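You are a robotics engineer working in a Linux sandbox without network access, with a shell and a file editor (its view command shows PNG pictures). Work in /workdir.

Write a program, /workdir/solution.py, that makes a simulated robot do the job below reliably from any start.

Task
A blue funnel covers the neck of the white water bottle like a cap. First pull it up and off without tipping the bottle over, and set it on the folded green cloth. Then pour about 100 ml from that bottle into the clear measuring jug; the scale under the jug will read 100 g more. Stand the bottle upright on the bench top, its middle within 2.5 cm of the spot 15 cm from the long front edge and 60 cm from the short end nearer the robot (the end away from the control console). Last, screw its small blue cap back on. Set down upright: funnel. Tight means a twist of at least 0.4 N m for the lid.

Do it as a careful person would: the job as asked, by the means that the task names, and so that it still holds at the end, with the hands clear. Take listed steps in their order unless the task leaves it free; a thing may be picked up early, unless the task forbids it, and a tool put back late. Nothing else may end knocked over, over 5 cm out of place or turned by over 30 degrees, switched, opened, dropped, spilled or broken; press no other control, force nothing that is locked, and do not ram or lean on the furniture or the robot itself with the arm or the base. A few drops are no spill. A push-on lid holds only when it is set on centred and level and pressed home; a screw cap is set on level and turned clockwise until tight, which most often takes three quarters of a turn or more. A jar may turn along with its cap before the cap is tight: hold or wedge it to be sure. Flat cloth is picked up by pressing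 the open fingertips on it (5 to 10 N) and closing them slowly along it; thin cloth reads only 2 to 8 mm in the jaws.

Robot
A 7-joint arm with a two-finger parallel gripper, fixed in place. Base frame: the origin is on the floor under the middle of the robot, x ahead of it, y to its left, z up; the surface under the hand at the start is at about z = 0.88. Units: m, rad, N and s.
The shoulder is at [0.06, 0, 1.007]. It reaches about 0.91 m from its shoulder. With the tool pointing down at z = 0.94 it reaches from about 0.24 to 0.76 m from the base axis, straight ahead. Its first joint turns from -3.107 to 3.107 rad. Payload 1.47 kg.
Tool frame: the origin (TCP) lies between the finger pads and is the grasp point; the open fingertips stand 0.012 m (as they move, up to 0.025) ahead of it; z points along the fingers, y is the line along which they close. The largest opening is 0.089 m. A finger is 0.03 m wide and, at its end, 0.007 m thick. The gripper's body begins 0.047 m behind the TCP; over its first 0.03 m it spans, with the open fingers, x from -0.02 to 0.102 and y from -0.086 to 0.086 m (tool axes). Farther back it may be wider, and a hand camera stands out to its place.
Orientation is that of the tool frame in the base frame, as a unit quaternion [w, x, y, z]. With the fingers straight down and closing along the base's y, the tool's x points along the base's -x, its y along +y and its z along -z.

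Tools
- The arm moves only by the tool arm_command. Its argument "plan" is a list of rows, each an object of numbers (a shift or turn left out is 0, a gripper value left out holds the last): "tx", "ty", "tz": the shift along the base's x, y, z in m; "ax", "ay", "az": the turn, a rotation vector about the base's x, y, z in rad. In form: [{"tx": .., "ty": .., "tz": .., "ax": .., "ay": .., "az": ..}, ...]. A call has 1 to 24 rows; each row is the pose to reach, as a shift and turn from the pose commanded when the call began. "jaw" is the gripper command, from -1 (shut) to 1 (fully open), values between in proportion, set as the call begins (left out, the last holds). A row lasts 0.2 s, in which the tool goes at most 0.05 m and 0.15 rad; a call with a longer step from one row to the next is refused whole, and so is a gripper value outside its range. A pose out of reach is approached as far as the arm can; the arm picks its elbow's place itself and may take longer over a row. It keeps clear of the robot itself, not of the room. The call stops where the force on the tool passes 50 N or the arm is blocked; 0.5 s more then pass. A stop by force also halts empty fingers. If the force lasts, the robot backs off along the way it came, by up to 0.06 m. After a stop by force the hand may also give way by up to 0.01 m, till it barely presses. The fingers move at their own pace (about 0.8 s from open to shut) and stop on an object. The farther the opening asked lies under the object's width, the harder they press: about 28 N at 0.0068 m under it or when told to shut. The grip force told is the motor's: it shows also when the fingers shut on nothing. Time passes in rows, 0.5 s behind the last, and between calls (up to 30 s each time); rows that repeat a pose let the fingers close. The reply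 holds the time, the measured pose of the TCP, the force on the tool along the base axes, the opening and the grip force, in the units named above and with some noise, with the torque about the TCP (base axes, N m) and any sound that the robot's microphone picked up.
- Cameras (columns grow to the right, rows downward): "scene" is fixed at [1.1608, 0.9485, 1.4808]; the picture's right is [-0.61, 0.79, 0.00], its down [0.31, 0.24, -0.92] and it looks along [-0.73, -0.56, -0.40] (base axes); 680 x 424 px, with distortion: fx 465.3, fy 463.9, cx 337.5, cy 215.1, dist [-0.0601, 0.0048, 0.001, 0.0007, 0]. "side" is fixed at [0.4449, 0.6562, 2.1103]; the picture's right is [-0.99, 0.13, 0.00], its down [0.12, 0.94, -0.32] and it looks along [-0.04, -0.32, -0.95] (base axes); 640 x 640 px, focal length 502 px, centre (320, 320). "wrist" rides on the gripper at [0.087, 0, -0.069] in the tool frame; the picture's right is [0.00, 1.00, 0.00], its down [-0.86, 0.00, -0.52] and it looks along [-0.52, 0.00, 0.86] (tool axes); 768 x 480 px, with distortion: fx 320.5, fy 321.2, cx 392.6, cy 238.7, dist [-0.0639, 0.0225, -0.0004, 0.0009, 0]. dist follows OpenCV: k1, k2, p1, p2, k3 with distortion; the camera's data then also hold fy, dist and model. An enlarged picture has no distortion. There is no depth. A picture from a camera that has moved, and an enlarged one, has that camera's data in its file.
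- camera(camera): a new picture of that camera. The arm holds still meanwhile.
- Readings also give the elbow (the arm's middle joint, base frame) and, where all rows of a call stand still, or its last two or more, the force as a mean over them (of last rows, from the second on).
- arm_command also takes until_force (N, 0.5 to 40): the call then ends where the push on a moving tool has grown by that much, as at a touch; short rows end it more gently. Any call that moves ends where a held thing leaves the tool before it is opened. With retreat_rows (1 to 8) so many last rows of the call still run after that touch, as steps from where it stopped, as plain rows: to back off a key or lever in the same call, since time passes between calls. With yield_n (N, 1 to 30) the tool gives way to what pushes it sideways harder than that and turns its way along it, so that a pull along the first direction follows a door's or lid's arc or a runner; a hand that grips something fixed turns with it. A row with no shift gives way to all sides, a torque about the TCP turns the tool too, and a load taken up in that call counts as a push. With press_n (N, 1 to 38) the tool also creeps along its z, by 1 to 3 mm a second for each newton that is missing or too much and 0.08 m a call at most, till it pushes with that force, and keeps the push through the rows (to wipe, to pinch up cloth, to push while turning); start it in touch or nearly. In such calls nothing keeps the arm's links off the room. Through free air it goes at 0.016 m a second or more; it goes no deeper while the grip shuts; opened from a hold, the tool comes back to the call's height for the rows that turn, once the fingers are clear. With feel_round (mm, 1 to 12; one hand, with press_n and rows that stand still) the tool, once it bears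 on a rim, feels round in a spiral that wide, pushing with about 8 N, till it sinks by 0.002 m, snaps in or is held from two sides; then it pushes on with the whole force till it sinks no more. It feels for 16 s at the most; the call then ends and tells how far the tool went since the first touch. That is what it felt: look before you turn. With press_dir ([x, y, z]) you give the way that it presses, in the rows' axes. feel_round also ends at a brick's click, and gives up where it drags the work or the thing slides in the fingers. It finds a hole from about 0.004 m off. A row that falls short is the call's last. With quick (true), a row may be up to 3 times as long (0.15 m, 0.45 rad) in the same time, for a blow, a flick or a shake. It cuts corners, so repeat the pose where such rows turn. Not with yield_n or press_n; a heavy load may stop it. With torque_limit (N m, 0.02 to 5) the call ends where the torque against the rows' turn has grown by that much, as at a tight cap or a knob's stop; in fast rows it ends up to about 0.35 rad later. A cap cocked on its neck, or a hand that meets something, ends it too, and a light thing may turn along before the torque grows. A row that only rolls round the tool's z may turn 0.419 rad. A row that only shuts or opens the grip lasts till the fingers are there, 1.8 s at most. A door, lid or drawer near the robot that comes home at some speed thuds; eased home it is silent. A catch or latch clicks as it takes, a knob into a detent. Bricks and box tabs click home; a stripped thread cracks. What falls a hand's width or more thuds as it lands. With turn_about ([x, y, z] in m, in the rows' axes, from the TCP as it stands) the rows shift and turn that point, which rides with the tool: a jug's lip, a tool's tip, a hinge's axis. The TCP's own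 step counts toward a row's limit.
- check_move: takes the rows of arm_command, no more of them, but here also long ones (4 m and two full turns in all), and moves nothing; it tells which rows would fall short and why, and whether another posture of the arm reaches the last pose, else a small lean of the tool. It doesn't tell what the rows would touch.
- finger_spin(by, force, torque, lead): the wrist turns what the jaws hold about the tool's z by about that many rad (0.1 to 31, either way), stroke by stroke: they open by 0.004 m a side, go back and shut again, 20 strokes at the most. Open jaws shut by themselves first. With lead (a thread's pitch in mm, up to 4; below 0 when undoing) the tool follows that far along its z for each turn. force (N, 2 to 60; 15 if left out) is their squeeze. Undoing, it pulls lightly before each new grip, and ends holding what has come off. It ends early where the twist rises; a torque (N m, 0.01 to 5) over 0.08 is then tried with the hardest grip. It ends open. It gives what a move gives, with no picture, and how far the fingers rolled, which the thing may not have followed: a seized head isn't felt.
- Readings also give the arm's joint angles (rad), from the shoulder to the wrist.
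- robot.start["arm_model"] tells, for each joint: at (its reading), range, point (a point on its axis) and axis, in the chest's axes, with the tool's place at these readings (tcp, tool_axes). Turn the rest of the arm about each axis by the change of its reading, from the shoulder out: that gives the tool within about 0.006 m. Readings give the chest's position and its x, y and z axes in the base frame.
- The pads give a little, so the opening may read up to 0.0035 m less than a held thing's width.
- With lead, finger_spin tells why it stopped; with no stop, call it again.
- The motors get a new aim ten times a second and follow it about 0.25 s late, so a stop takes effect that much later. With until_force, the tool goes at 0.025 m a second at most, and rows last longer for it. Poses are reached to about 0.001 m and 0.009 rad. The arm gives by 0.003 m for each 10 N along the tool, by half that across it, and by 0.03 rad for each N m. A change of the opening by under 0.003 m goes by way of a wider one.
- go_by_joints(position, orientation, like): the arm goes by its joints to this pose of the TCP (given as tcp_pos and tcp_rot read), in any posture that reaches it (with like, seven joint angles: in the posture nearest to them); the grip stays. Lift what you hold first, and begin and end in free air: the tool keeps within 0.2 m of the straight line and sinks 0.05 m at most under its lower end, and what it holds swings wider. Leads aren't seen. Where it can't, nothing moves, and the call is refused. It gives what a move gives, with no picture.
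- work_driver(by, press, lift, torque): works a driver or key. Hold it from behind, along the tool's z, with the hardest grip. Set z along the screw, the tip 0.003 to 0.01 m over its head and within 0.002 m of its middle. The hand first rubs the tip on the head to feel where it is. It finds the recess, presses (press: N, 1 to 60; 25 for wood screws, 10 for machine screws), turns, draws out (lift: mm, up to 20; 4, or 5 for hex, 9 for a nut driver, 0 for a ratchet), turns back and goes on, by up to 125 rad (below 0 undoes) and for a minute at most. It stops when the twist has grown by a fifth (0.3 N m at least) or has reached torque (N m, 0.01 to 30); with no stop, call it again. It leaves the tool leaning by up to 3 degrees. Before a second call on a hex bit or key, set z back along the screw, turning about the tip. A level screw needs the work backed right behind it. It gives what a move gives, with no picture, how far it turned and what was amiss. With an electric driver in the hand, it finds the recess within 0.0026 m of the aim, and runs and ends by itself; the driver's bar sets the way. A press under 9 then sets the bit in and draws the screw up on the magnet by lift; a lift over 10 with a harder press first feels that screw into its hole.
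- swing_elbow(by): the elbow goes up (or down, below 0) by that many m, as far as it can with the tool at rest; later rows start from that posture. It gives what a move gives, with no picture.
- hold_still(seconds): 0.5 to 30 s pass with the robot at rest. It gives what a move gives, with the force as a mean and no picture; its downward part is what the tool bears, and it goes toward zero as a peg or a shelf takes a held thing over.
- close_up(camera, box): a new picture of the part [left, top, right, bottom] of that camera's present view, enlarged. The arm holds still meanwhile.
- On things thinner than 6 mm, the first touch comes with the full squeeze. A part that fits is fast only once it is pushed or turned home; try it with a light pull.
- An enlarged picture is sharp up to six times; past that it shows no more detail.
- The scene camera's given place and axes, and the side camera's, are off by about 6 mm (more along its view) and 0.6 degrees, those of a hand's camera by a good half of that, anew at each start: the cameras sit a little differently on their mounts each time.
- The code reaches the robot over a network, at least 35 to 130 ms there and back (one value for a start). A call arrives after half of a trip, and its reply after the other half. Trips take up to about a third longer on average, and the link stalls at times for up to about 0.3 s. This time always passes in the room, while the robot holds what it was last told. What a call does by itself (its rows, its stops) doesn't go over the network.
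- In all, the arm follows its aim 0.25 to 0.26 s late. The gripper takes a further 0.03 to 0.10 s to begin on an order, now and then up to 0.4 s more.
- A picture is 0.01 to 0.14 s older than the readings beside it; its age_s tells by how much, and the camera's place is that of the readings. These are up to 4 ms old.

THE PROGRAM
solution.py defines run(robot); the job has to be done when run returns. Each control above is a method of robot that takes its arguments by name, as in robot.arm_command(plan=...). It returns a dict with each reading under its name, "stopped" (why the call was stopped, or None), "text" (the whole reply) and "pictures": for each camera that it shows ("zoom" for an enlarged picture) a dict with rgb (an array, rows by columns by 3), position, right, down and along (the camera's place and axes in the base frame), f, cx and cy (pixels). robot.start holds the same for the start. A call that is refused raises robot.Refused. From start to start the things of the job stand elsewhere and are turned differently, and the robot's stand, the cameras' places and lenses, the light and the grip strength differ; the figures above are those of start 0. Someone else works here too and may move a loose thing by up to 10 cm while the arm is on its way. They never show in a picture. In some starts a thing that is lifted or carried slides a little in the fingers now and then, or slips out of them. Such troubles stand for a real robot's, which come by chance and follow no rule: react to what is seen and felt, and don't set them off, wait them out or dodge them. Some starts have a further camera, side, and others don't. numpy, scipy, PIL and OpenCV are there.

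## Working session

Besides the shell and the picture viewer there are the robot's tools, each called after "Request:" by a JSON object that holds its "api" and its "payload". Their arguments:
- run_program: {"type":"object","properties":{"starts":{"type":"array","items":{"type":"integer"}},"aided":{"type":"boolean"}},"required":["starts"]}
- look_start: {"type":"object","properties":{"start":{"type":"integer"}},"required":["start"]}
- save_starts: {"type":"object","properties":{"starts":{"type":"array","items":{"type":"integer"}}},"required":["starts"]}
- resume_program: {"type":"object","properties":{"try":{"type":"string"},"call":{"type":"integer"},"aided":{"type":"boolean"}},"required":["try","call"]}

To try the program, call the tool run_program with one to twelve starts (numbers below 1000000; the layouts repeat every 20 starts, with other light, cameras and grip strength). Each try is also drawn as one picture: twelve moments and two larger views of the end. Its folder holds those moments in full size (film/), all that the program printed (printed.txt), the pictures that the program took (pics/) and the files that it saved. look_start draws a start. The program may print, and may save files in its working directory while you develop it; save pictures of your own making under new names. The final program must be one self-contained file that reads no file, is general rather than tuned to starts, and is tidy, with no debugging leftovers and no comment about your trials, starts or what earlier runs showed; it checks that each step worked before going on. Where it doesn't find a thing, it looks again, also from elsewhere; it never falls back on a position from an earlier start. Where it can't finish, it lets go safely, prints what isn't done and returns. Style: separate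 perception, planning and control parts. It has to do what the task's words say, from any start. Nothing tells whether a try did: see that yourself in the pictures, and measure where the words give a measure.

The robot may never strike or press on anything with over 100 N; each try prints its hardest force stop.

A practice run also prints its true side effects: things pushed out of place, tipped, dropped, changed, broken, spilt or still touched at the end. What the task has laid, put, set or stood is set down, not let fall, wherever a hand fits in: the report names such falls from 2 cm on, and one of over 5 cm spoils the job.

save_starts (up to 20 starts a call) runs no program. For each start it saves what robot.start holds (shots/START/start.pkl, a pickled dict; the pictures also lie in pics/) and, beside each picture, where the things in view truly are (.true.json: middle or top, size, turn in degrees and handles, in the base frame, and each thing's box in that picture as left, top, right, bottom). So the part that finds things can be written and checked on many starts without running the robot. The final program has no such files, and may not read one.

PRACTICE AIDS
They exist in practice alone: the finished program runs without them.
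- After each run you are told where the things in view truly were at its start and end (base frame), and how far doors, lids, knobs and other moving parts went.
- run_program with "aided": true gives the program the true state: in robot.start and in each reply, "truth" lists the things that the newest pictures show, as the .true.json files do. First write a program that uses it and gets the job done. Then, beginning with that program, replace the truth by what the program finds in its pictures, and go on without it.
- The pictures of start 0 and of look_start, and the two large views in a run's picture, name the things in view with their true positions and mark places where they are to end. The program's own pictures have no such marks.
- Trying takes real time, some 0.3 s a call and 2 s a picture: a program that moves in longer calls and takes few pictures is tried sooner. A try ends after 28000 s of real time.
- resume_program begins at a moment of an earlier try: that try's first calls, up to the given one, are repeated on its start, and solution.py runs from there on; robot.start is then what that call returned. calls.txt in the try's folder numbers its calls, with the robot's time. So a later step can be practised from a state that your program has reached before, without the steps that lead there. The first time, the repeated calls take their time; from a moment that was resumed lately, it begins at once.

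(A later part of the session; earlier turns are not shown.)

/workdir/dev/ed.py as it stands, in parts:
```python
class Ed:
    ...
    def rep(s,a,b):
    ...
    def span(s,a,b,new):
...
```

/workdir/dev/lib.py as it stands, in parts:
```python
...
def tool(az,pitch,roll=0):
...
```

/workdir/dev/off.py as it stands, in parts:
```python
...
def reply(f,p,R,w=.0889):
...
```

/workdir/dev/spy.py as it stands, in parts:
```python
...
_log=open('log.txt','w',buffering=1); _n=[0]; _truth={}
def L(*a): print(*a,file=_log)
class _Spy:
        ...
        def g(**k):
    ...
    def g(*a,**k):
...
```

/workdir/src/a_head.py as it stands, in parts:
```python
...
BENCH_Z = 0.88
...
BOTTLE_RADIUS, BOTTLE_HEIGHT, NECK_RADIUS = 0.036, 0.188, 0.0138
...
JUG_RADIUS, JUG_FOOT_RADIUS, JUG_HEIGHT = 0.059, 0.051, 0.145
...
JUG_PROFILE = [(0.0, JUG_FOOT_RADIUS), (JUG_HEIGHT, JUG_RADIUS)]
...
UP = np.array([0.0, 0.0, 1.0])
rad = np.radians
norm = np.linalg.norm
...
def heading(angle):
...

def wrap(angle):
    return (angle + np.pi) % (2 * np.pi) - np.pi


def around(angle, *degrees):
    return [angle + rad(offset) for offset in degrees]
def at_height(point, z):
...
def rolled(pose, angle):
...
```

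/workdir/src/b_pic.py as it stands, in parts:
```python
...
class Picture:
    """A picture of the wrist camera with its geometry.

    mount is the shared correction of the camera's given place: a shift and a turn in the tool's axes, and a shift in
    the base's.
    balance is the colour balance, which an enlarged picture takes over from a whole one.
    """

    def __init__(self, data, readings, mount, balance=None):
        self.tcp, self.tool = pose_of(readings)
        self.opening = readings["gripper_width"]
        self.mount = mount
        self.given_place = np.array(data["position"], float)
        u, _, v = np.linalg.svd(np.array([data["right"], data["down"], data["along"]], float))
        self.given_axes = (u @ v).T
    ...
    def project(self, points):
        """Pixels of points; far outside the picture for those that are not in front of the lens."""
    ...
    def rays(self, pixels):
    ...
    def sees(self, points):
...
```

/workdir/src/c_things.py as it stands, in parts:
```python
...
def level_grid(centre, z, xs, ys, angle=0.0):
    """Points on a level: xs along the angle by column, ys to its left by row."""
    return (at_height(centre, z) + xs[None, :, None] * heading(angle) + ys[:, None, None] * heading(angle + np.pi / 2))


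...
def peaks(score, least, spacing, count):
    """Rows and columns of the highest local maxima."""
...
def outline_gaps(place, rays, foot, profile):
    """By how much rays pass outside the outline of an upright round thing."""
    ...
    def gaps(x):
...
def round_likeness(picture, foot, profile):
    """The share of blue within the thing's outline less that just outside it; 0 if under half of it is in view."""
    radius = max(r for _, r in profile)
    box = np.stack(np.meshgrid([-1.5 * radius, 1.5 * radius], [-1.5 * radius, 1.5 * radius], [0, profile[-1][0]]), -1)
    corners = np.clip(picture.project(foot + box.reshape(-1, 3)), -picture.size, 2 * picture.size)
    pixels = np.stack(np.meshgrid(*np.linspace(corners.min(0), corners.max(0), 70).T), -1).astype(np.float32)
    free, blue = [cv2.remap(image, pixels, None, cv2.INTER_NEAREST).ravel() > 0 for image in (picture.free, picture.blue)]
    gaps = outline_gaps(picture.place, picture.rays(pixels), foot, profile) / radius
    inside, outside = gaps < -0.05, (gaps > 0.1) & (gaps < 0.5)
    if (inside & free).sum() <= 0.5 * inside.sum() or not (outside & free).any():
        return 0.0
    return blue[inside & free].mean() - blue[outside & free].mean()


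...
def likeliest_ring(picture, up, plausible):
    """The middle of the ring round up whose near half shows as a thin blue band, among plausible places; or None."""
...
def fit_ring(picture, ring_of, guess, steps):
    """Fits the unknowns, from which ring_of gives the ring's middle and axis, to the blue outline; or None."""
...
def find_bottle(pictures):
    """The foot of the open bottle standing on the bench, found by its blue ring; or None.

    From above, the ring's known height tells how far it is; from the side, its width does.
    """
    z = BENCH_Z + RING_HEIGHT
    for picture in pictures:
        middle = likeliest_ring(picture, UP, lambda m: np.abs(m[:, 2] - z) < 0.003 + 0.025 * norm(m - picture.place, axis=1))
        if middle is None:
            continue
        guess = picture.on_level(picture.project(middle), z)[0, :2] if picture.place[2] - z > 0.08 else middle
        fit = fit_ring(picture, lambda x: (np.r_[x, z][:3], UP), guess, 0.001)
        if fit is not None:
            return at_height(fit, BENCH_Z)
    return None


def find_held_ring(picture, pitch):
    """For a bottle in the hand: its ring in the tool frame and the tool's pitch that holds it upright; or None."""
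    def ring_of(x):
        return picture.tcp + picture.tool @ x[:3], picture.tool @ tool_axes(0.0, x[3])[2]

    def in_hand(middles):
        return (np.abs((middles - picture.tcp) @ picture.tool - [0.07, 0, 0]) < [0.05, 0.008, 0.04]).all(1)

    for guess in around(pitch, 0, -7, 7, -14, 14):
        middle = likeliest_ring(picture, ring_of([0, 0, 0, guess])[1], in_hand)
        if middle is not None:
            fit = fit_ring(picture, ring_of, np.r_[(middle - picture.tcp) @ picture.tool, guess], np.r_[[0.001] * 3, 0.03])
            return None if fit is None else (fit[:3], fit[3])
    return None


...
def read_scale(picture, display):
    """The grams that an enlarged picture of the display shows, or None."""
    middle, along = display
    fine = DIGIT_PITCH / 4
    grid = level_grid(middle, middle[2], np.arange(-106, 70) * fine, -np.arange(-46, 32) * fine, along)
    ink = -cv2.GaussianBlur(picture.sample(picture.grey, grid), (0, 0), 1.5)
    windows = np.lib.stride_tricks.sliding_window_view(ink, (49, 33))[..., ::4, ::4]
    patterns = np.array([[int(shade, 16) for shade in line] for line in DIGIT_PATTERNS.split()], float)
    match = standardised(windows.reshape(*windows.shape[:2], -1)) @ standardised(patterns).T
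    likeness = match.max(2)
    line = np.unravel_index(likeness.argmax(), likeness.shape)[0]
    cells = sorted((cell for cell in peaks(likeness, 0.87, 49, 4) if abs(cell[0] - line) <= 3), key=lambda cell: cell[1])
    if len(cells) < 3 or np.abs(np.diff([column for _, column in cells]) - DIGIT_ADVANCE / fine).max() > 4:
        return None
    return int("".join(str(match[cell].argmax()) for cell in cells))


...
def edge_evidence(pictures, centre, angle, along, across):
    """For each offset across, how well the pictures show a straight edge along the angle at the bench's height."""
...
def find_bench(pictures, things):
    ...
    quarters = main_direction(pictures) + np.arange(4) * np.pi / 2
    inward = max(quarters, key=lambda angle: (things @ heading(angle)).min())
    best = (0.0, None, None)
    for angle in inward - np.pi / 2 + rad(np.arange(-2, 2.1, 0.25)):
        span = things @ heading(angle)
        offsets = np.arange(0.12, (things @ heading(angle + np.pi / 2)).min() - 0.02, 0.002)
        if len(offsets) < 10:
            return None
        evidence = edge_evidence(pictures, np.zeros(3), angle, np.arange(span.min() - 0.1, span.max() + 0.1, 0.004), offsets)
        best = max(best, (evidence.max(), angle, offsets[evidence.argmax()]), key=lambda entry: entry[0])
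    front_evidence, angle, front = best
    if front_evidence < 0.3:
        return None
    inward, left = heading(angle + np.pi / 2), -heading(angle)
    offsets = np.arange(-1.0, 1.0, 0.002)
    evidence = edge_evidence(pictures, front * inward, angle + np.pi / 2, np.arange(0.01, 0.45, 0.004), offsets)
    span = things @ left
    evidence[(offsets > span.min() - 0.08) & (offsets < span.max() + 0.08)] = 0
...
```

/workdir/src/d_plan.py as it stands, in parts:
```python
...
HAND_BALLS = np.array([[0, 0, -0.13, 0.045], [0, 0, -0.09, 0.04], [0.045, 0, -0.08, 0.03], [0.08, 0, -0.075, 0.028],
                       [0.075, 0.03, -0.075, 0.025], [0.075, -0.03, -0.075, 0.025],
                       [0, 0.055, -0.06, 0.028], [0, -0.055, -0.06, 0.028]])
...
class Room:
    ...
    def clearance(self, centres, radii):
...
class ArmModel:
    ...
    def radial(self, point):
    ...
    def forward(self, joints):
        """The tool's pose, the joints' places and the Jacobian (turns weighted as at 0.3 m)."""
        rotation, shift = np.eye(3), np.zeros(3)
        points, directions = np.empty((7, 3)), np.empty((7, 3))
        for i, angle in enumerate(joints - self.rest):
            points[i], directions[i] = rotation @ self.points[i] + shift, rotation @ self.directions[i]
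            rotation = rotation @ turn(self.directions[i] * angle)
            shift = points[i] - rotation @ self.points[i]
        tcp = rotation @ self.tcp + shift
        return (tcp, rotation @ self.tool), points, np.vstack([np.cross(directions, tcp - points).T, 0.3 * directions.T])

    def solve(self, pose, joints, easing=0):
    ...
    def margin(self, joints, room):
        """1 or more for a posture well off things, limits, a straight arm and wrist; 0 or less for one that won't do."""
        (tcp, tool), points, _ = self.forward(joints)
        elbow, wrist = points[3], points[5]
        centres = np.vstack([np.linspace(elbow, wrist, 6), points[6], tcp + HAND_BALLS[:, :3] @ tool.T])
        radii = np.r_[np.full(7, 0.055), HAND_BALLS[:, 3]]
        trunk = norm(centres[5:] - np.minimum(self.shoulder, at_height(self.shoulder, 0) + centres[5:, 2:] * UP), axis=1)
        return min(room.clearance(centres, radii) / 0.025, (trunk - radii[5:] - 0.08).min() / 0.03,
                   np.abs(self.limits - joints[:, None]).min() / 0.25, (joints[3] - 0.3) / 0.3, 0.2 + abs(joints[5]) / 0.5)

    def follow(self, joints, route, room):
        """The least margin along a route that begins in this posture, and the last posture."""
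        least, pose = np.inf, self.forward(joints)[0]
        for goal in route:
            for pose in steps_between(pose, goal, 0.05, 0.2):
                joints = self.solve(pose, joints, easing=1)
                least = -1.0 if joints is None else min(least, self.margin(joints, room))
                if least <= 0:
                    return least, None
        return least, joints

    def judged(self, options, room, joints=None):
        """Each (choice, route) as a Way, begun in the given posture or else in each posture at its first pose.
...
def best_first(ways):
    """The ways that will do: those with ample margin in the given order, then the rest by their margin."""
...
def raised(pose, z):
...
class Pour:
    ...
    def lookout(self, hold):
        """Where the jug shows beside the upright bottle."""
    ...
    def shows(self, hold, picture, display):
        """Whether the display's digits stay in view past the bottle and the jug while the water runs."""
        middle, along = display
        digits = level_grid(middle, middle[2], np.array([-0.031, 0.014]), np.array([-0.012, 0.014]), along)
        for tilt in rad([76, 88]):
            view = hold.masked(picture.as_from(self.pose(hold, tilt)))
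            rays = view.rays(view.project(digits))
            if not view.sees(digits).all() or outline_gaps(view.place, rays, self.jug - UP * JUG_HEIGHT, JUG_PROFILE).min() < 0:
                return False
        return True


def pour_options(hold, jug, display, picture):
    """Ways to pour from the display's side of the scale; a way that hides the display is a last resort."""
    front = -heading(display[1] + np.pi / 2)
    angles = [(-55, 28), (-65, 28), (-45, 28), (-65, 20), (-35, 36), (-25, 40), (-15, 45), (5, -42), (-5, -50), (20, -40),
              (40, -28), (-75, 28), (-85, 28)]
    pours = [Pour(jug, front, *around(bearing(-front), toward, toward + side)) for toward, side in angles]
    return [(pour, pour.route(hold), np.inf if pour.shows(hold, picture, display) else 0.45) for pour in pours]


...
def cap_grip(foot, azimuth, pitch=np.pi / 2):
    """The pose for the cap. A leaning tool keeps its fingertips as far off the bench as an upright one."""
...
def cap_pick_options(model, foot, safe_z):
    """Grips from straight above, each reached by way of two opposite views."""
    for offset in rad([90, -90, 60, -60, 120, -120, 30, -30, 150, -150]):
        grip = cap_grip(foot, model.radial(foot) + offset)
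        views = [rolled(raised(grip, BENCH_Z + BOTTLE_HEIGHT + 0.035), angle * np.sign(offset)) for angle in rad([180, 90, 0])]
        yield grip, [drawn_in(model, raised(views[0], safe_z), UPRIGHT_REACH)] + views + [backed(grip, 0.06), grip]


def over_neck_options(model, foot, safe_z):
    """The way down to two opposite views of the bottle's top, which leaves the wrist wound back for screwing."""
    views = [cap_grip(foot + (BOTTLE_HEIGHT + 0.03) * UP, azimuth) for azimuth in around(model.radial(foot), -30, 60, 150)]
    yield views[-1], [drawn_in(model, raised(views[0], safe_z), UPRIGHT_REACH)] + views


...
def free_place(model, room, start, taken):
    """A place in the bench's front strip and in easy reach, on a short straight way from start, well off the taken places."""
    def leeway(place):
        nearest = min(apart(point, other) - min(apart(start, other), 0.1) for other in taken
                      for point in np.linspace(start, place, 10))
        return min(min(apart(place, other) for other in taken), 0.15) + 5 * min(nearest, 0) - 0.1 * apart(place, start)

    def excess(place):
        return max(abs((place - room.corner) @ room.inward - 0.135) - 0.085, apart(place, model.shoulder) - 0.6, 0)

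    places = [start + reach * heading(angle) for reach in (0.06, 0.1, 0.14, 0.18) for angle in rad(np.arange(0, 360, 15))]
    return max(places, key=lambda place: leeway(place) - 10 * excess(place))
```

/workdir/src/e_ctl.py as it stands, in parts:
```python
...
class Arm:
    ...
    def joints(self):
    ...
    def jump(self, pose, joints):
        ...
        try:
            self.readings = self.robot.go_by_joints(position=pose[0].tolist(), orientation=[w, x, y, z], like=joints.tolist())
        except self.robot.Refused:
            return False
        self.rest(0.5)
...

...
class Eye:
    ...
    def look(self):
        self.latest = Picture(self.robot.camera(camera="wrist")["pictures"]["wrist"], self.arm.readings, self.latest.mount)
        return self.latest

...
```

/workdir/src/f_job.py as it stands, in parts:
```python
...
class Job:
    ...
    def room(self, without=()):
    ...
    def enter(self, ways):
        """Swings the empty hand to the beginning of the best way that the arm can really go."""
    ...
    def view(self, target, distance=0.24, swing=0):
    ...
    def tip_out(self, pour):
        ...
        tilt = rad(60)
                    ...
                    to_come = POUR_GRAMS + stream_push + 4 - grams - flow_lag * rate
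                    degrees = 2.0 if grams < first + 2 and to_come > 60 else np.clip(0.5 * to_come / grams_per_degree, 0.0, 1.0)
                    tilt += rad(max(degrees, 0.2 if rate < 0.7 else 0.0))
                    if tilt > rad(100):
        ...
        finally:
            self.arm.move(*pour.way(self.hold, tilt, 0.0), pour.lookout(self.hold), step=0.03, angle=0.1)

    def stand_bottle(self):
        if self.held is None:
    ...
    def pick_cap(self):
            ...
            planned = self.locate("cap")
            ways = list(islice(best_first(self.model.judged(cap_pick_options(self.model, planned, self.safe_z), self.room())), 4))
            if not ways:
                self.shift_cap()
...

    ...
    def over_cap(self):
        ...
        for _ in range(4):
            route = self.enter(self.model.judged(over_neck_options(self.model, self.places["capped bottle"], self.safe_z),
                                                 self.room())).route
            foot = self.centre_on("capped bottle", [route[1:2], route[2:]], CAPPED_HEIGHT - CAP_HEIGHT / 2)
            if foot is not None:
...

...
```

```bash
cd /workdir/dev && python3 - <<'E'
from ed import Ed
e=Ed('a_head.py')
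e.rep('''def wrap(angle):
    return (angle + np.pi) % (2 * np.pi) - np.pi


''','')
e=Ed('b_pic.py')
e.rep('''    mount is the shared correction of the camera's given place: a shift and a turn in the tool's axes, and a shift in
    the base's.
    balance is the colour balance, which an enlarged picture takes over from a whole one.
''','''    mount is the shared correction of the camera's given place: a shift and a turn in the tool's axes, and a shift in
    the base's. balance is the colour balance, which an enlarged picture takes over from a whole one.
''')
e=Ed('c_things.py')
e.rep("    return (at_height(centre, z) + xs[None, :, None] * heading(angle) + ys[:, None, None] * heading(angle + np.pi / 2))","    return at_height(centre, z) + xs[None, :, None] * heading(angle) + ys[:, None, None] * heading(angle + np.pi / 2)")
e.rep("[cv2.remap(image, pixels, None, cv2.INTER_NEAREST).ravel() > 0 for image in (picture.free, picture.blue)]","[cv2.remap(mask, pixels, None, cv2.INTER_NEAREST).ravel() > 0 for mask in (picture.free, picture.blue)]")
e.rep('''        middle = likeliest_ring(picture, UP, lambda m: np.abs(m[:, 2] - z) < 0.003 + 0.025 * norm(m - picture.place, axis=1))
''','''        def at_ring_height(middles):
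            return np.abs(middles[:, 2] - z) < 0.003 + 0.025 * norm(middles - picture.place, axis=1)

        middle = likeliest_ring(picture, UP, at_ring_height)
''')
e.rep('''            fit = fit_ring(picture, ring_of, np.r_[(middle - picture.tcp) @ picture.tool, guess], np.r_[[0.001] * 3, 0.03])
''','''            unknowns = np.r_[(middle - picture.tcp) @ picture.tool, guess]
            fit = fit_ring(picture, ring_of, unknowns, np.array([0.001, 0.001, 0.001, 0.03]))
''')
e.rep('''    cells = sorted((cell for cell in peaks(likeness, 0.87, 49, 4) if abs(cell[0] - line) <= 3), key=lambda cell: cell[1])
''','''    cells = [cell for cell in peaks(likeness, 0.87, 49, 4) if abs(cell[0] - line) <= 3]
    cells.sort(key=lambda cell: cell[1])
''')
e.rep('''        evidence = edge_evidence(pictures, np.zeros(3), angle, np.arange(span.min() - 0.1, span.max() + 0.1, 0.004), offsets)
''','''        stretch = np.arange(span.min() - 0.1, span.max() + 0.1, 0.004)
        evidence = edge_evidence(pictures, np.zeros(3), angle, stretch, offsets)
''')
e=Ed('d_plan.py')
e.rep('''        return (tcp, rotation @ self.tool), points, np.vstack([np.cross(directions, tcp - points).T, 0.3 * directions.T])
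''','''        jacobian = np.vstack([np.cross(directions, tcp - points).T, 0.3 * directions.T])
        return (tcp, rotation @ self.tool), points, jacobian
''')
e.span('''        """1 or more for a posture well off''','''    def follow(''','''        """1 or more for a posture with ample room, 0 or less for one that won't do."""
        (tcp, tool), points, _ = self.forward(joints)
        elbow, wrist = points[3], points[5]
        centres = np.vstack([np.linspace(elbow, wrist, 6), points[6], tcp + HAND_BALLS[:, :3] @ tool.T])
        radii = np.r_[np.full(7, 0.055), HAND_BALLS[:, 3]]
        trunk = np.minimum(self.shoulder, at_height(self.shoulder, 0) + centres[5:, 2:] * UP)
        off_things = room.clearance(centres, radii) / 0.025
        off_trunk = (norm(centres[5:] - trunk, axis=1) - radii[5:] - 0.08).min() / 0.03
        off_limits = np.abs(self.limits - joints[:, None]).min() / 0.25
        elbow_bent, wrist_bent = (joints[3] - 0.3) / 0.3, 0.2 + abs(joints[5]) / 0.5
        return min(off_things, off_trunk, off_limits, elbow_bent, wrist_bent)

''')
e.rep('''            rays = view.rays(view.project(digits))
            if not view.sees(digits).all() or outline_gaps(view.place, rays, self.jug - UP * JUG_HEIGHT, JUG_PROFILE).min() < 0:
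''','''            gaps = outline_gaps(view.place, view.rays(view.project(digits)), self.jug - UP * JUG_HEIGHT, JUG_PROFILE)
            if not view.sees(digits).all() or gaps.min() < 0:
''')
e.rep('''(5, -42), (-5, -50), (20, -40),
              (40, -28),''','''(5, -42), (-5, -50),
              (20, -40), (40, -28),''')
e.rep('''        views = [rolled(raised(grip, BENCH_Z + BOTTLE_HEIGHT + 0.035), angle * np.sign(offset)) for angle in rad([180, 90, 0])]
''','''        above = raised(grip, BENCH_Z + BOTTLE_HEIGHT + 0.035)
        views = [rolled(above, angle * np.sign(offset)) for angle in rad([180, 90, 0])]
''')
e.rep('''    views = [cap_grip(foot + (BOTTLE_HEIGHT + 0.03) * UP, azimuth) for azimuth in around(model.radial(foot), -30, 60, 150)]
''','''    above = foot + (BOTTLE_HEIGHT + 0.03) * UP
    views = [cap_grip(above, azimuth) for azimuth in around(model.radial(foot), -30, 60, 150)]
''')
e.rep("A place in the bench's front strip and in easy reach, on a short straight way from start, well off the taken places.","A place in easy reach in the bench's front strip, a short straight way from start, well off the taken places.")
e.rep("[start + reach * heading(angle) for reach in (0.06, 0.1, 0.14, 0.18) for angle in rad(np.arange(0, 360, 15))]","[start + reach * heading(rad(angle)) for reach in (0.06, 0.1, 0.14, 0.18) for angle in range(0, 360, 15)]")
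e=Ed('e_ctl.py')
e.rep("orientation=[w, x, y, z], like=joints.tolist())","orientation=[w, x, y, z],\n                                                    like=joints.tolist())")
e.rep('''        self.latest = Picture(self.robot.camera(camera="wrist")["pictures"]["wrist"], self.arm.readings, self.latest.mount)
''','''        reply = self.robot.camera(camera="wrist")
        self.latest = Picture(reply["pictures"]["wrist"], self.arm.readings, self.latest.mount)
''')
e=Ed('f_job.py')
e.rep('''                    degrees = 2.0 if grams < first + 2 and to_come > 60 else np.clip(0.5 * to_come / grams_per_degree, 0.0, 1.0)
''','''                    still_dry = grams < first + 2 and to_come > 60
                    degrees = 2.0 if still_dry else np.clip(0.5 * to_come / grams_per_degree, 0.0, 1.0)
''')
e.rep('''            ways = list(islice(best_first(self.model.judged(cap_pick_options(self.model, planned, self.safe_z), self.room())), 4))
''','''            options = cap_pick_options(self.model, planned, self.safe_z)
            ways = list(islice(best_first(self.model.judged(options, self.room())), 4))
''')
e.rep('''            route = self.enter(self.model.judged(over_neck_options(self.model, self.places["capped bottle"], self.safe_z),
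                                                 self.room())).route
''','''            options = over_neck_options(self.model, self.places["capped bottle"], self.safe_z)
            route = self.enter(self.model.judged(options, self.room())).route
''')
e.rep('''pour.lookout(self.hold), step=0.03, angle=0.1)
''','''pour.lookout(self.hold), step=0.03, angle=0.1)
        print(f"The jug has gained {grams:.0f} g.")
''')
s=open('spy.py').read()
s=s.replace("def L(*a):","def wrap(a): return (a+np.pi)%(2*np.pi)-np.pi\ndef L(*a):"); open('spy.py','w').write(s)
E
cd ..; ./build.sh; awk 'length>120{print FILENAME":"FNR": "length}' src/*.py
python3 -c "import solution"; sed -n '/    def tip_out/,/    def stand_bottle/p' src/f_job.py
```

```text
1765 solution.py
    def tip_out(self, pour):
        """Tips the bottle step by step, allowing for the water that is still to come, until enough is in the jug."""
        grams_per_degree, flow_lag, stream_push = 20.0, 3.0, 3.0
        tilt = rad(60)
        self.carry(pour.pose(self.hold, 0.0), *pour.way(self.hold, 0.0, tilt))
        try:
            if self.full_weight is None:
                self.full_weight = -self.arm.rest(12.0)[2]
            self.check_hold()
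            while (grams := self.poured()) < POUR_GRAMS - 4:
                first, rate = grams, 0.0
                while grams + 0.8 * rate < POUR_GRAMS + stream_push * min(rate, 1.0):
                    to_come = POUR_GRAMS + stream_push + 4 - grams - flow_lag * rate
                    still_dry = grams < first + 2 and to_come > 60
                    degrees = 2.0 if still_dry else np.clip(0.5 * to_come / grams_per_degree, 0.0, 1.0)
                    tilt += rad(max(degrees, 0.2 if rate < 0.7 else 0.0))
                    if tilt > rad(100):
                        raise Trouble("too little water runs out")
                    before, time = grams, self.arm.readings["clock"]
                    self.arm.move(pour.pose(self.hold, tilt), settle=0)
                    grams = self.poured()
                    rate = max(grams - before, 0.0) / (self.arm.readings["clock"] - time)
                self.arm.move(pour.pose(self.hold, tilt - rad(5)))
                self.arm.rest(2.0)
                tilt -= rad(1.5)
        finally:
            self.arm.move(*pour.way(self.hold, tilt, 0.0), pour.lookout(self.hold), step=0.03, angle=0.1)
        print(f"The jug has gained {grams:.0f} g.")

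    def stand_bottle(self):
```

Request:
{"api": "run_program", "payload": {"starts": [1012,1013,1014,1015,1016,1017,1018,1019,1020,1021,1022,1024]}}

```text
start 1012: the program ran to its end; ended at 359 s after 232 calls; force stops 0; side effects: none; picture: runs/032_start1012/film.png
truly, at the start (base frame, m): funnel middle [0.472, -0.295, 1.069], turned 1.0 degrees; folded cleaning cloth middle [0.875, 0.198, 0.89], turned -128.0 degrees; rinse water bottle middle [0.462, -0.295, 0.974], turned 1.0 degrees; measuring jug middle [0.299, -0.461, 0.97], turned -135.0 degrees; bench top top [0.849, 0.0, 0.88], turned -135.0 degrees
truly, at the end (base frame, m): funnel middle [0.879, 0.206, 0.963], turned 51.0 degrees; folded cleaning cloth middle [0.875, 0.198, 0.89], turned -128.0 degrees; rinse water bottle middle [0.549, -0.205, 0.974], turned -25.0 degrees; measuring jug middle [0.299, -0.461, 0.97], turned -135.0 degrees; bench top top [0.849, 0.0, 0.88], turned -135.0 degrees; lid middle [0.549, -0.205, 1.064], turned -175.0 degrees; kitchen scale middle [0.297, -0.438, 0.889], turned -135.0 degrees; kitchen scale tare button middle [0.197, -0.416, 0.899], slid to -0.0 (shut 0.0, open 0.002)
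truly, parts that move: kitchen scale tare button slides from 0 (shut) to 2 (open) mm: -0 at the start, -0 to -0 on the way, -0 at the end; seal test button slides from 0 (shut) to 4 (open) mm: -0 at the start, -0 to -0 on the way, -0 at the end; pressure plate slides from 0 (shut) to 52 (open) mm: 0 at the start, 0 to 0 on the way, 0 at the end; sealing screw turns from 0 (shut) to 1980 (open) degrees: 0 at the start, 0 to 0 on the way, 0 at the end; sealing pad slides from 0 (shut) to 4 (open) mm: -0 at the start, -0 to -0 on the way, -0 at the end; right press button slides from 0 (shut) to 4 (open) mm: -0 at the start, -0 to -0 on the way, -0 at the end
The jug has gained 101 g.
Done.

start 1013: the program ran to its end; ended at 392 s after 263 calls; force stops 0; side effects: none; picture: runs/032_start1013/film.png
truly, at the start (base frame, m): funnel middle [0.443, 0.259, 1.069], turned 55.0 degrees; folded cleaning cloth middle [0.077, 0.692, 0.89], turned 126.0 degrees; rinse water bottle middle [0.437, 0.25, 0.974], turned 55.0 degrees; measuring jug middle [0.603, 0.087, 0.97], turned -45.0 degrees; bench top top [0.141, 0.636, 0.88], turned -45.0 degrees; kitchen scale tare button middle [0.558, -0.015, 0.899], slid to -0.0 (shut 0.0, open 0.002); kitchen scale middle [0.58, 0.085, 0.889], turned -45.0 degrees
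truly, at the end (base frame, m): funnel middle [0.074, 0.699, 0.963], turned 110.0 degrees; folded cleaning cloth middle [0.077, 0.692, 0.89], turned 126.0 degrees; rinse water bottle middle [0.351, 0.336, 0.974], turned -15.0 degrees; measuring jug middle [0.603, 0.087, 0.97], turned -45.0 degrees; bench top top [0.141, 0.636, 0.88], turned -45.0 degrees; lid middle [0.351, 0.336, 1.064], turned -133.0 degrees
truly, parts that move: kitchen scale tare button slides from 0 (shut) to 2 (open) mm: -0 at the start, -0 to -0 on the way, -0 at the end; seal test button slides from 0 (shut) to 4 (open) mm: -0 at the start, -0 to -0 on the way, -0 at the end; pressure plate slides from 0 (shut) to 52 (open) mm: 0 at the start, 0 to 0 on the way, 0 at the end; sealing pad slides from 0 (shut) to 4 (open) mm: -0 at the start, -0 to -0 on the way, -0 at the end; sealing screw turns from 0 (shut) to 1980 (open) degrees: 0 at the start, 0 to 0 on the way, 0 at the end
The jug has gained 109 g.
Done.

start 1014: the program ran to its end; ended at 347 s after 235 calls; force stops 0; side effects: none; picture: runs/032_start1014/film.png
truly, at the start (base frame, m): funnel middle [0.469, 0.092, 1.069], turned -22.0 degrees; folded cleaning cloth middle [0.508, 0.659, 0.89], turned -177.0 degrees; rinse water bottle middle [0.46, 0.096, 0.974], turned -22.0 degrees; measuring jug middle [0.488, -0.065, 0.97], turned -90.0 degrees; bench top top [0.55, 0.65, 0.88], turned -90.0 degrees
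truly, at the end (base frame, m): funnel middle [0.516, 0.658, 0.963], turned 20.0 degrees; folded cleaning cloth middle [0.508, 0.659, 0.89], turned -177.0 degrees; rinse water bottle middle [0.48, 0.291, 0.974], turned -46.0 degrees; measuring jug middle [0.488, -0.065, 0.97], turned -90.0 degrees; bench top top [0.55, 0.65, 0.88], turned -90.0 degrees; lid middle [0.48, 0.291, 1.064], turned -134.0 degrees; kitchen scale middle [0.47, -0.05, 0.889], turned -90.0 degrees; kitchen scale tare button middle [0.384, -0.105, 0.899], slid to -0.0 (shut 0.0, open 0.002)
truly, parts that move: kitchen scale tare button slides from 0 (shut) to 2 (open) mm: -0 at the start, -0 to -0 on the way, -0 at the end; seal test button slides from 0 (shut) to 4 (open) mm: -0 at the start, -0 to -0 on the way, -0 at the end; pressure plate slides from 0 (shut) to 52 (open) mm: 0 at the start, 0 to 0 on the way, 0 at the end
The jug has gained 101 g.
Done.

start 1015: the program ran to its end; ended at 414 s after 261 calls; force stops 0; side effects: none; picture: runs/032_start1015/film.png
truly, at the start (base frame, m): funnel middle [0.478, 0.172, 1.069], turned 42.0 degrees; folded cleaning cloth middle [0.516, 0.677, 0.89], turned -59.0 degrees; rinse water bottle middle [0.47, 0.165, 0.974], turned 42.0 degrees; measuring jug middle [0.488, -0.165, 0.97], turned -90.0 degrees; bench top top [0.55, 0.55, 0.88], turned -90.0 degrees
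truly, at the end (base frame, m): funnel middle [0.516, 0.683, 0.963], turned 75.0 degrees; folded cleaning cloth middle [0.516, 0.677, 0.89], turned -59.0 degrees; rinse water bottle middle [0.475, 0.197, 0.974], turned 22.0 degrees; measuring jug middle [0.488, -0.165, 0.97], turned -90.0 degrees; bench top top [0.55, 0.55, 0.88], turned -90.0 degrees; lid middle [0.475, 0.197, 1.064], turned -114.0 degrees; kitchen scale middle [0.47, -0.15, 0.889], turned -90.0 degrees; kitchen scale tare button middle [0.384, -0.205, 0.899], slid to -0.0 (shut 0.0, open 0.002)
truly, parts that move: kitchen scale tare button slides from 0 (shut) to 2 (open) mm: -0 at the start, -0 to -0 on the way, -0 at the end; seal test button slides from 0 (shut) to 4 (open) mm: -0 at the start, -0 to -0 on the way, -0 at the end; pressure plate slides from 0 (shut) to 52 (open) mm: 0 at the start, 0 to 0 on the way, 0 at the end; sealing pad slides from 0 (shut) to 4 (open) mm: -0 at the start, -0 to -0 on the way, -0 at the end; sealing screw turns from 0 (shut) to 1980 (open) degrees: 0 at the start, 0 to 0 on the way, 0 at the end; right press button slides from 0 (shut) to 4 (open) mm: -0 at the start, -0 to -0 on the way, -0 at the end
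Trouble as I tried to pour the water: the bottle has slid down in the fingers
The jug has gained 99 g.
Done.

start 1016: the program ran to its end; ended at 370 s after 247 calls; force stops 0; side effects: none; picture: runs/032_start1016/film.png
truly, at the start (base frame, m): funnel middle [0.479, 0.174, 1.069], turned 164.0 degrees; folded cleaning cloth middle [0.507, 0.683, 0.89], turned -92.0 degrees; rinse water bottle middle [0.489, 0.171, 0.974], turned 164.0 degrees; measuring jug middle [0.488, -0.115, 0.97], turned -90.0 degrees; bench top top [0.55, 0.6, 0.88], turned -90.0 degrees; kitchen scale tare button middle [0.384, -0.155, 0.899], slid to -0.0 (shut 0.0, open 0.002); kitchen scale middle [0.47, -0.1, 0.889], turned -90.0 degrees
truly, at the end (base frame, m): funnel middle [0.495, 0.679, 0.963], turned -166.0 degrees; folded cleaning cloth middle [0.507, 0.683, 0.89], turned -92.0 degrees; rinse water bottle middle [0.482, 0.243, 0.974], turned 146.0 degrees; measuring jug middle [0.488, -0.115, 0.97], turned -90.0 degrees; bench top top [0.55, 0.6, 0.88], turned -90.0 degrees; lid middle [0.482, 0.243, 1.064], turned -114.0 degrees; kitchen scale middle [0.47, -0.1, 0.889], turned -90.0 degrees; kitchen scale tare button middle [0.384, -0.155, 0.899], slid to -0.0 (shut 0.0, open 0.002)
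truly, parts that move: kitchen scale tare button slides from 0 (shut) to 2 (open) mm: -0 at the start, -0 to -0 on the way, -0 at the end; seal test button slides from 0 (shut) to 4 (open) mm: -0 at the start, -0 to -0 on the way, -0 at the end; pressure plate slides from 0 (shut) to 52 (open) mm: 0 at the start, 0 to 0 on the way, 0 at the end; sealing screw turns from 0 (shut) to 1980 (open) degrees: 0 at the start, 0 to 0 on the way, 0 at the end
The jug has gained 101 g.
Done.

start 1017: the program ran to its end; ended at 401 s after 267 calls; force stops 0; side effects: none; picture: runs/032_start1017/film.png
truly, at the start (base frame, m): funnel middle [0.527, 0.134, 1.069], turned 12.0 degrees; folded cleaning cloth middle [0.017, 0.589, 0.89], turned 151.0 degrees; rinse water bottle middle [0.518, 0.132, 0.974], turned 12.0 degrees; measuring jug middle [0.674, 0.017, 0.97], turned -45.0 degrees; bench top top [0.212, 0.566, 0.88], turned -45.0 degrees
truly, at the end (base frame, m): funnel middle [0.025, 0.593, 0.963], turned 30.0 degrees; folded cleaning cloth middle [0.017, 0.589, 0.89], turned 151.0 degrees; rinse water bottle middle [0.42, 0.261, 0.974], turned 22.0 degrees; measuring jug middle [0.674, 0.017, 0.97], turned -45.0 degrees; bench top top [0.212, 0.566, 0.88], turned -45.0 degrees; lid middle [0.42, 0.261, 1.064], turned -73.0 degrees
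truly, parts that move: kitchen scale tare button slides from 0 (shut) to 2 (open) mm: -0 at the start, -0 to -0 on the way, -0 at the end; seal test button slides from 0 (shut) to 4 (open) mm: -0 at the start, -0 to -0 on the way, -0 at the end; right press button slides from 0 (shut) to 4 (open) mm: -0 at the start, -0 to -0 on the way, -0 at the end
The jug has gained 98 g.
Done.

start 1018: the program ran to its end; ended at 351 s after 236 calls; force stops 0; side effects: none; picture: runs/032_start1018/film.png
truly, at the start (base frame, m): funnel middle [0.528, 0.187, 1.069], turned -21.0 degrees; folded cleaning cloth middle [0.595, 0.617, 0.89], turned -168.0 degrees; rinse water bottle middle [0.519, 0.191, 0.974], turned -21.0 degrees; measuring jug middle [0.538, -0.165, 0.97], turned -90.0 degrees; bench top top [0.6, 0.55, 0.88], turned -90.0 degrees
truly, at the end (base frame, m): funnel middle [0.603, 0.616, 0.963], turned 5.0 degrees; folded cleaning cloth middle [0.595, 0.617, 0.89], turned -168.0 degrees; rinse water bottle middle [0.533, 0.198, 0.974], turned -52.0 degrees; measuring jug middle [0.538, -0.165, 0.97], turned -90.0 degrees; bench top top [0.6, 0.55, 0.88], turned -90.0 degrees; lid middle [0.533, 0.198, 1.064], turned -120.0 degrees; kitchen scale middle [0.52, -0.15, 0.889], turned -90.0 degrees; kitchen scale tare button middle [0.434, -0.205, 0.899], slid to -0.0 (shut 0.0, open 0.002)
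truly, parts that move: seal test button slides from 0 (shut) to 4 (open) mm: -0 at the start, -0 to -0 on the way, -0 at the end; kitchen scale tare button slides from 0 (shut) to 2 (open) mm: -0 at the start, -0 to -0 on the way, -0 at the end
The jug has gained 105 g.
Done.

start 1019: the program ran to its end; ended at 348 s after 230 calls; force stops 0; side effects: none; picture: runs/032_start1019/film.png
truly, at the start (base frame, m): funnel middle [0.568, 0.136, 1.069], turned -99.0 degrees; folded cleaning cloth middle [0.532, 0.636, 0.89], turned 50.0 degrees; rinse water bottle middle [0.57, 0.146, 0.974], turned -99.0 degrees; measuring jug middle [0.588, -0.165, 0.97], turned -90.0 degrees; bench top top [0.65, 0.55, 0.88], turned -90.0 degrees
truly, at the end (base frame, m): funnel middle [0.534, 0.626, 0.963], turned -58.0 degrees; folded cleaning cloth middle [0.532, 0.636, 0.89], turned 50.0 degrees; rinse water bottle middle [0.583, 0.197, 0.974], turned -119.0 degrees; measuring jug middle [0.588, -0.165, 0.97], turned -90.0 degrees; bench top top [0.65, 0.55, 0.88], turned -90.0 degrees; lid middle [0.583, 0.197, 1.064], turned -113.0 degrees; kitchen scale middle [0.57, -0.15, 0.889], turned -90.0 degrees; kitchen scale tare button middle [0.484, -0.205, 0.899], slid to -0.0 (shut 0.0, open 0.002)
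truly, parts that move: kitchen scale tare button slides from 0 (shut) to 2 (open) mm: -0 at the start, -0 to -0 on the way, -0 at the end; seal test button slides from 0 (shut) to 4 (open) mm: -0 at the start, -0 to -0 on the way, -0 at the end; pressure plate slides from 0 (shut) to 52 (open) mm: 0 at the start, 0 to 0 on the way, 0 at the end; sealing pad slides from 0 (shut) to 4 (open) mm: -0 at the start, -0 to -0 on the way, -0 at the end; sealing screw turns from 0 (shut) to 1980 (open) degrees: 0 at the start, 0 to 0 on the way, 0 at the end
The jug has gained 103 g.
Done.

start 1020: the program ran to its end; ended at 377 s after 252 calls; force stops 0; side effects: none; picture: runs/032_start1020/film.png
truly, at the start (base frame, m): funnel middle [0.509, 0.173, 1.069], turned 104.0 degrees; folded cleaning cloth middle [0.484, 0.742, 0.89], turned 101.0 degrees; rinse water bottle middle [0.511, 0.163, 0.974], turned 104.0 degrees; measuring jug middle [0.538, -0.115, 0.97], turned -90.0 degrees; bench top top [0.6, 0.6, 0.88], turned -90.0 degrees; lid middle [0.48, 0.37, 0.888], turned -90.0 degrees
truly, at the end (base frame, m): funnel middle [0.481, 0.751, 0.963], turned 90.0 degrees; folded cleaning cloth middle [0.484, 0.742, 0.89], turned 101.0 degrees; rinse water bottle middle [0.53, 0.243, 0.974], turned 81.0 degrees; measuring jug middle [0.538, -0.115, 0.97], turned -90.0 degrees; bench top top [0.6, 0.6, 0.88], turned -90.0 degrees; lid middle [0.53, 0.243, 1.064], turned -118.0 degrees; kitchen scale middle [0.52, -0.1, 0.889], turned -90.0 degrees; kitchen scale tare button middle [0.434, -0.155, 0.899], slid to -0.0 (shut 0.0, open 0.002)
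truly, parts that move: kitchen scale tare button slides from 0 (shut) to 2 (open) mm: -0 at the start, -0 to -0 on the way, -0 at the end; seal test button slides from 0 (shut) to 4 (open) mm: -0 at the start, -0 to -0 on the way, -0 at the end
The jug has gained 108 g.
Done.

start 1021: the program ran to its end; ended at 373 s after 241 calls; force stops 0; side effects: none; picture: runs/032_start1021/film.png
truly, at the start (base frame, m): funnel middle [0.475, 0.268, 1.069], turned -52.0 degrees; folded cleaning cloth middle [0.476, 0.76, 0.89], turned 76.0 degrees; rinse water bottle middle [0.469, 0.276, 0.974], turned -52.0 degrees; measuring jug middle [0.488, -0.115, 0.97], turned -90.0 degrees; bench top top [0.55, 0.6, 0.88], turned -90.0 degrees; lid middle [0.43, 0.37, 0.888], turned -90.0 degrees
truly, at the end (base frame, m): funnel middle [0.477, 0.744, 0.963], turned -80.0 degrees; folded cleaning cloth middle [0.476, 0.76, 0.89], turned 76.0 degrees; rinse water bottle middle [0.486, 0.238, 0.974], turned -78.0 degrees; measuring jug middle [0.488, -0.115, 0.97], turned -90.0 degrees; bench top top [0.55, 0.6, 0.88], turned -90.0 degrees; lid middle [0.486, 0.238, 1.064], turned -113.0 degrees; kitchen scale middle [0.47, -0.1, 0.889], turned -90.0 degrees; kitchen scale tare button middle [0.384, -0.155, 0.899], slid to -0.0 (shut 0.0, open 0.002)
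truly, parts that move: seal test button slides from 0 (shut) to 4 (open) mm: -0 at the start, -0 to -0 on the way, -0 at the end; pressure plate slides from 0 (shut) to 52 (open) mm: 0 at the start, 0 to 0 on the way, 0 at the end; sealing screw turns from 0 (shut) to 1980 (open) degrees: 0 at the start, 0 to 0 on the way, 0 at the end; right press button slides from 0 (shut) to 4 (open) mm: -0 at the start, -0 to -0 on the way, -0 at the end; kitchen scale tare button slides from 0 (shut) to 2 (open) mm: -0 at the start, -0 to -0 on the way, -0 at the end
The jug has gained 99 g.
Done.

start 1022: the program ran to its end; ended at 364 s after 232 calls; force stops 0; side effects: none; picture: runs/032_start1022/film.png
truly, at the start (base frame, m): funnel middle [0.54, 0.227, 1.069], turned 29.0 degrees; folded cleaning cloth middle [0.104, 0.607, 0.89], turned -136.0 degrees; rinse water bottle middle [0.532, 0.222, 0.974], turned 29.0 degrees; measuring jug middle [0.744, 0.017, 0.97], turned -45.0 degrees; bench top top [0.283, 0.566, 0.88], turned -45.0 degrees; lid middle [0.36, 0.318, 0.888], turned -45.0 degrees
truly, at the end (base frame, m): funnel middle [0.111, 0.61, 0.963], turned 15.0 degrees; folded cleaning cloth middle [0.104, 0.607, 0.89], turned -136.0 degrees; rinse water bottle middle [0.491, 0.265, 0.974], turned 12.0 degrees; measuring jug middle [0.744, 0.017, 0.97], turned -45.0 degrees; bench top top [0.283, 0.566, 0.88], turned -45.0 degrees; lid middle [0.491, 0.265, 1.064], turned -70.0 degrees
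truly, parts that move: kitchen scale tare button slides from 0 (shut) to 2 (open) mm: -0 at the start, -0 to -0 on the way, -0 at the end
The jug has gained 100 g.
Done.

start 1024: the program ran to its end; ended at 449 s after 276 calls; force stops 0; side effects: none; picture: runs/032_start1024/film.png
truly, at the start (base frame, m): funnel middle [0.416, 0.004, 1.069], turned 175.0 degrees; folded cleaning cloth middle [0.591, 0.467, 0.89], turned -100.0 degrees; rinse water bottle middle [0.426, 0.003, 0.974], turned 175.0 degrees; measuring jug middle [0.438, -0.315, 0.97], turned -90.0 degrees; bench top top [0.5, 0.4, 0.88], turned -90.0 degrees; kitchen scale tare button middle [0.334, -0.355, 0.899], slid to -0.0 (shut 0.0, open 0.002); kitchen scale middle [0.42, -0.3, 0.889], turned -90.0 degrees
truly, at the end (base frame, m): funnel middle [0.592, 0.455, 0.963], turned -84.0 degrees; folded cleaning cloth middle [0.591, 0.467, 0.89], turned -100.0 degrees; rinse water bottle middle [0.434, 0.038, 0.974], turned 148.0 degrees; measuring jug middle [0.438, -0.315, 0.97], turned -90.0 degrees; bench top top [0.5, 0.4, 0.88], turned -90.0 degrees; lid middle [0.434, 0.038, 1.064], turned -125.0 degrees
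truly, parts that move: kitchen scale tare button slides from 0 (shut) to 2 (open) mm: -0 at the start, -0 to -0 on the way, -0 at the end; seal test button slides from 0 (shut) to 4 (open) mm: -0 at the start, -0 to -0 on the way, -0 at the end; pressure plate slides from 0 (shut) to 52 (open) mm: 0 at the start, 0 to 0 on the way, 0 at the end; sealing pad slides from 0 (shut) to 4 (open) mm: -0 at the start, -0 to -0 on the way, -0 at the end; sealing screw turns from 0 (shut) to 1980 (open) degrees: 0 at the start, 0 to 0 on the way, 0 at the end
The jug has gained 100 g.
Trouble as I tried to set the cap on: the cap has slid in the fingers
Done.
```

```bash
cd /workdir; ls; ls runs | tail -15; md5sum solution.py; cat src/*.py | md5sum; wc -l solution.py
```

```text
__pycache__
build.sh
dev
kin0.py
mont.py
pics
runs
sh.sh
shots
solution.py
src
start0
tr.py
v
x.sh
031_start440
031_start505
031_start551
032_start1012
032_start1013
032_start1014
032_start1015
032_start1016
032_start1017
032_start1018
032_start1019
032_start1020
032_start1021
032_start1022
032_start1024
fd3a65f405078493a15b93db6006ba31  solution.py
fd3a65f405078493a15b93db6006ba31  -
1765 solution.py
```

```bash
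cd /workdir; ls runs/032_start1015; cat runs/032_start1015/printed.txt
```

```text
calls.txt
film
film.png
pics
printed.txt
solution.py
Trouble as I tried to pour the water: the bottle has slid down in the fingers
The jug has gained 99 g.
Done.
```

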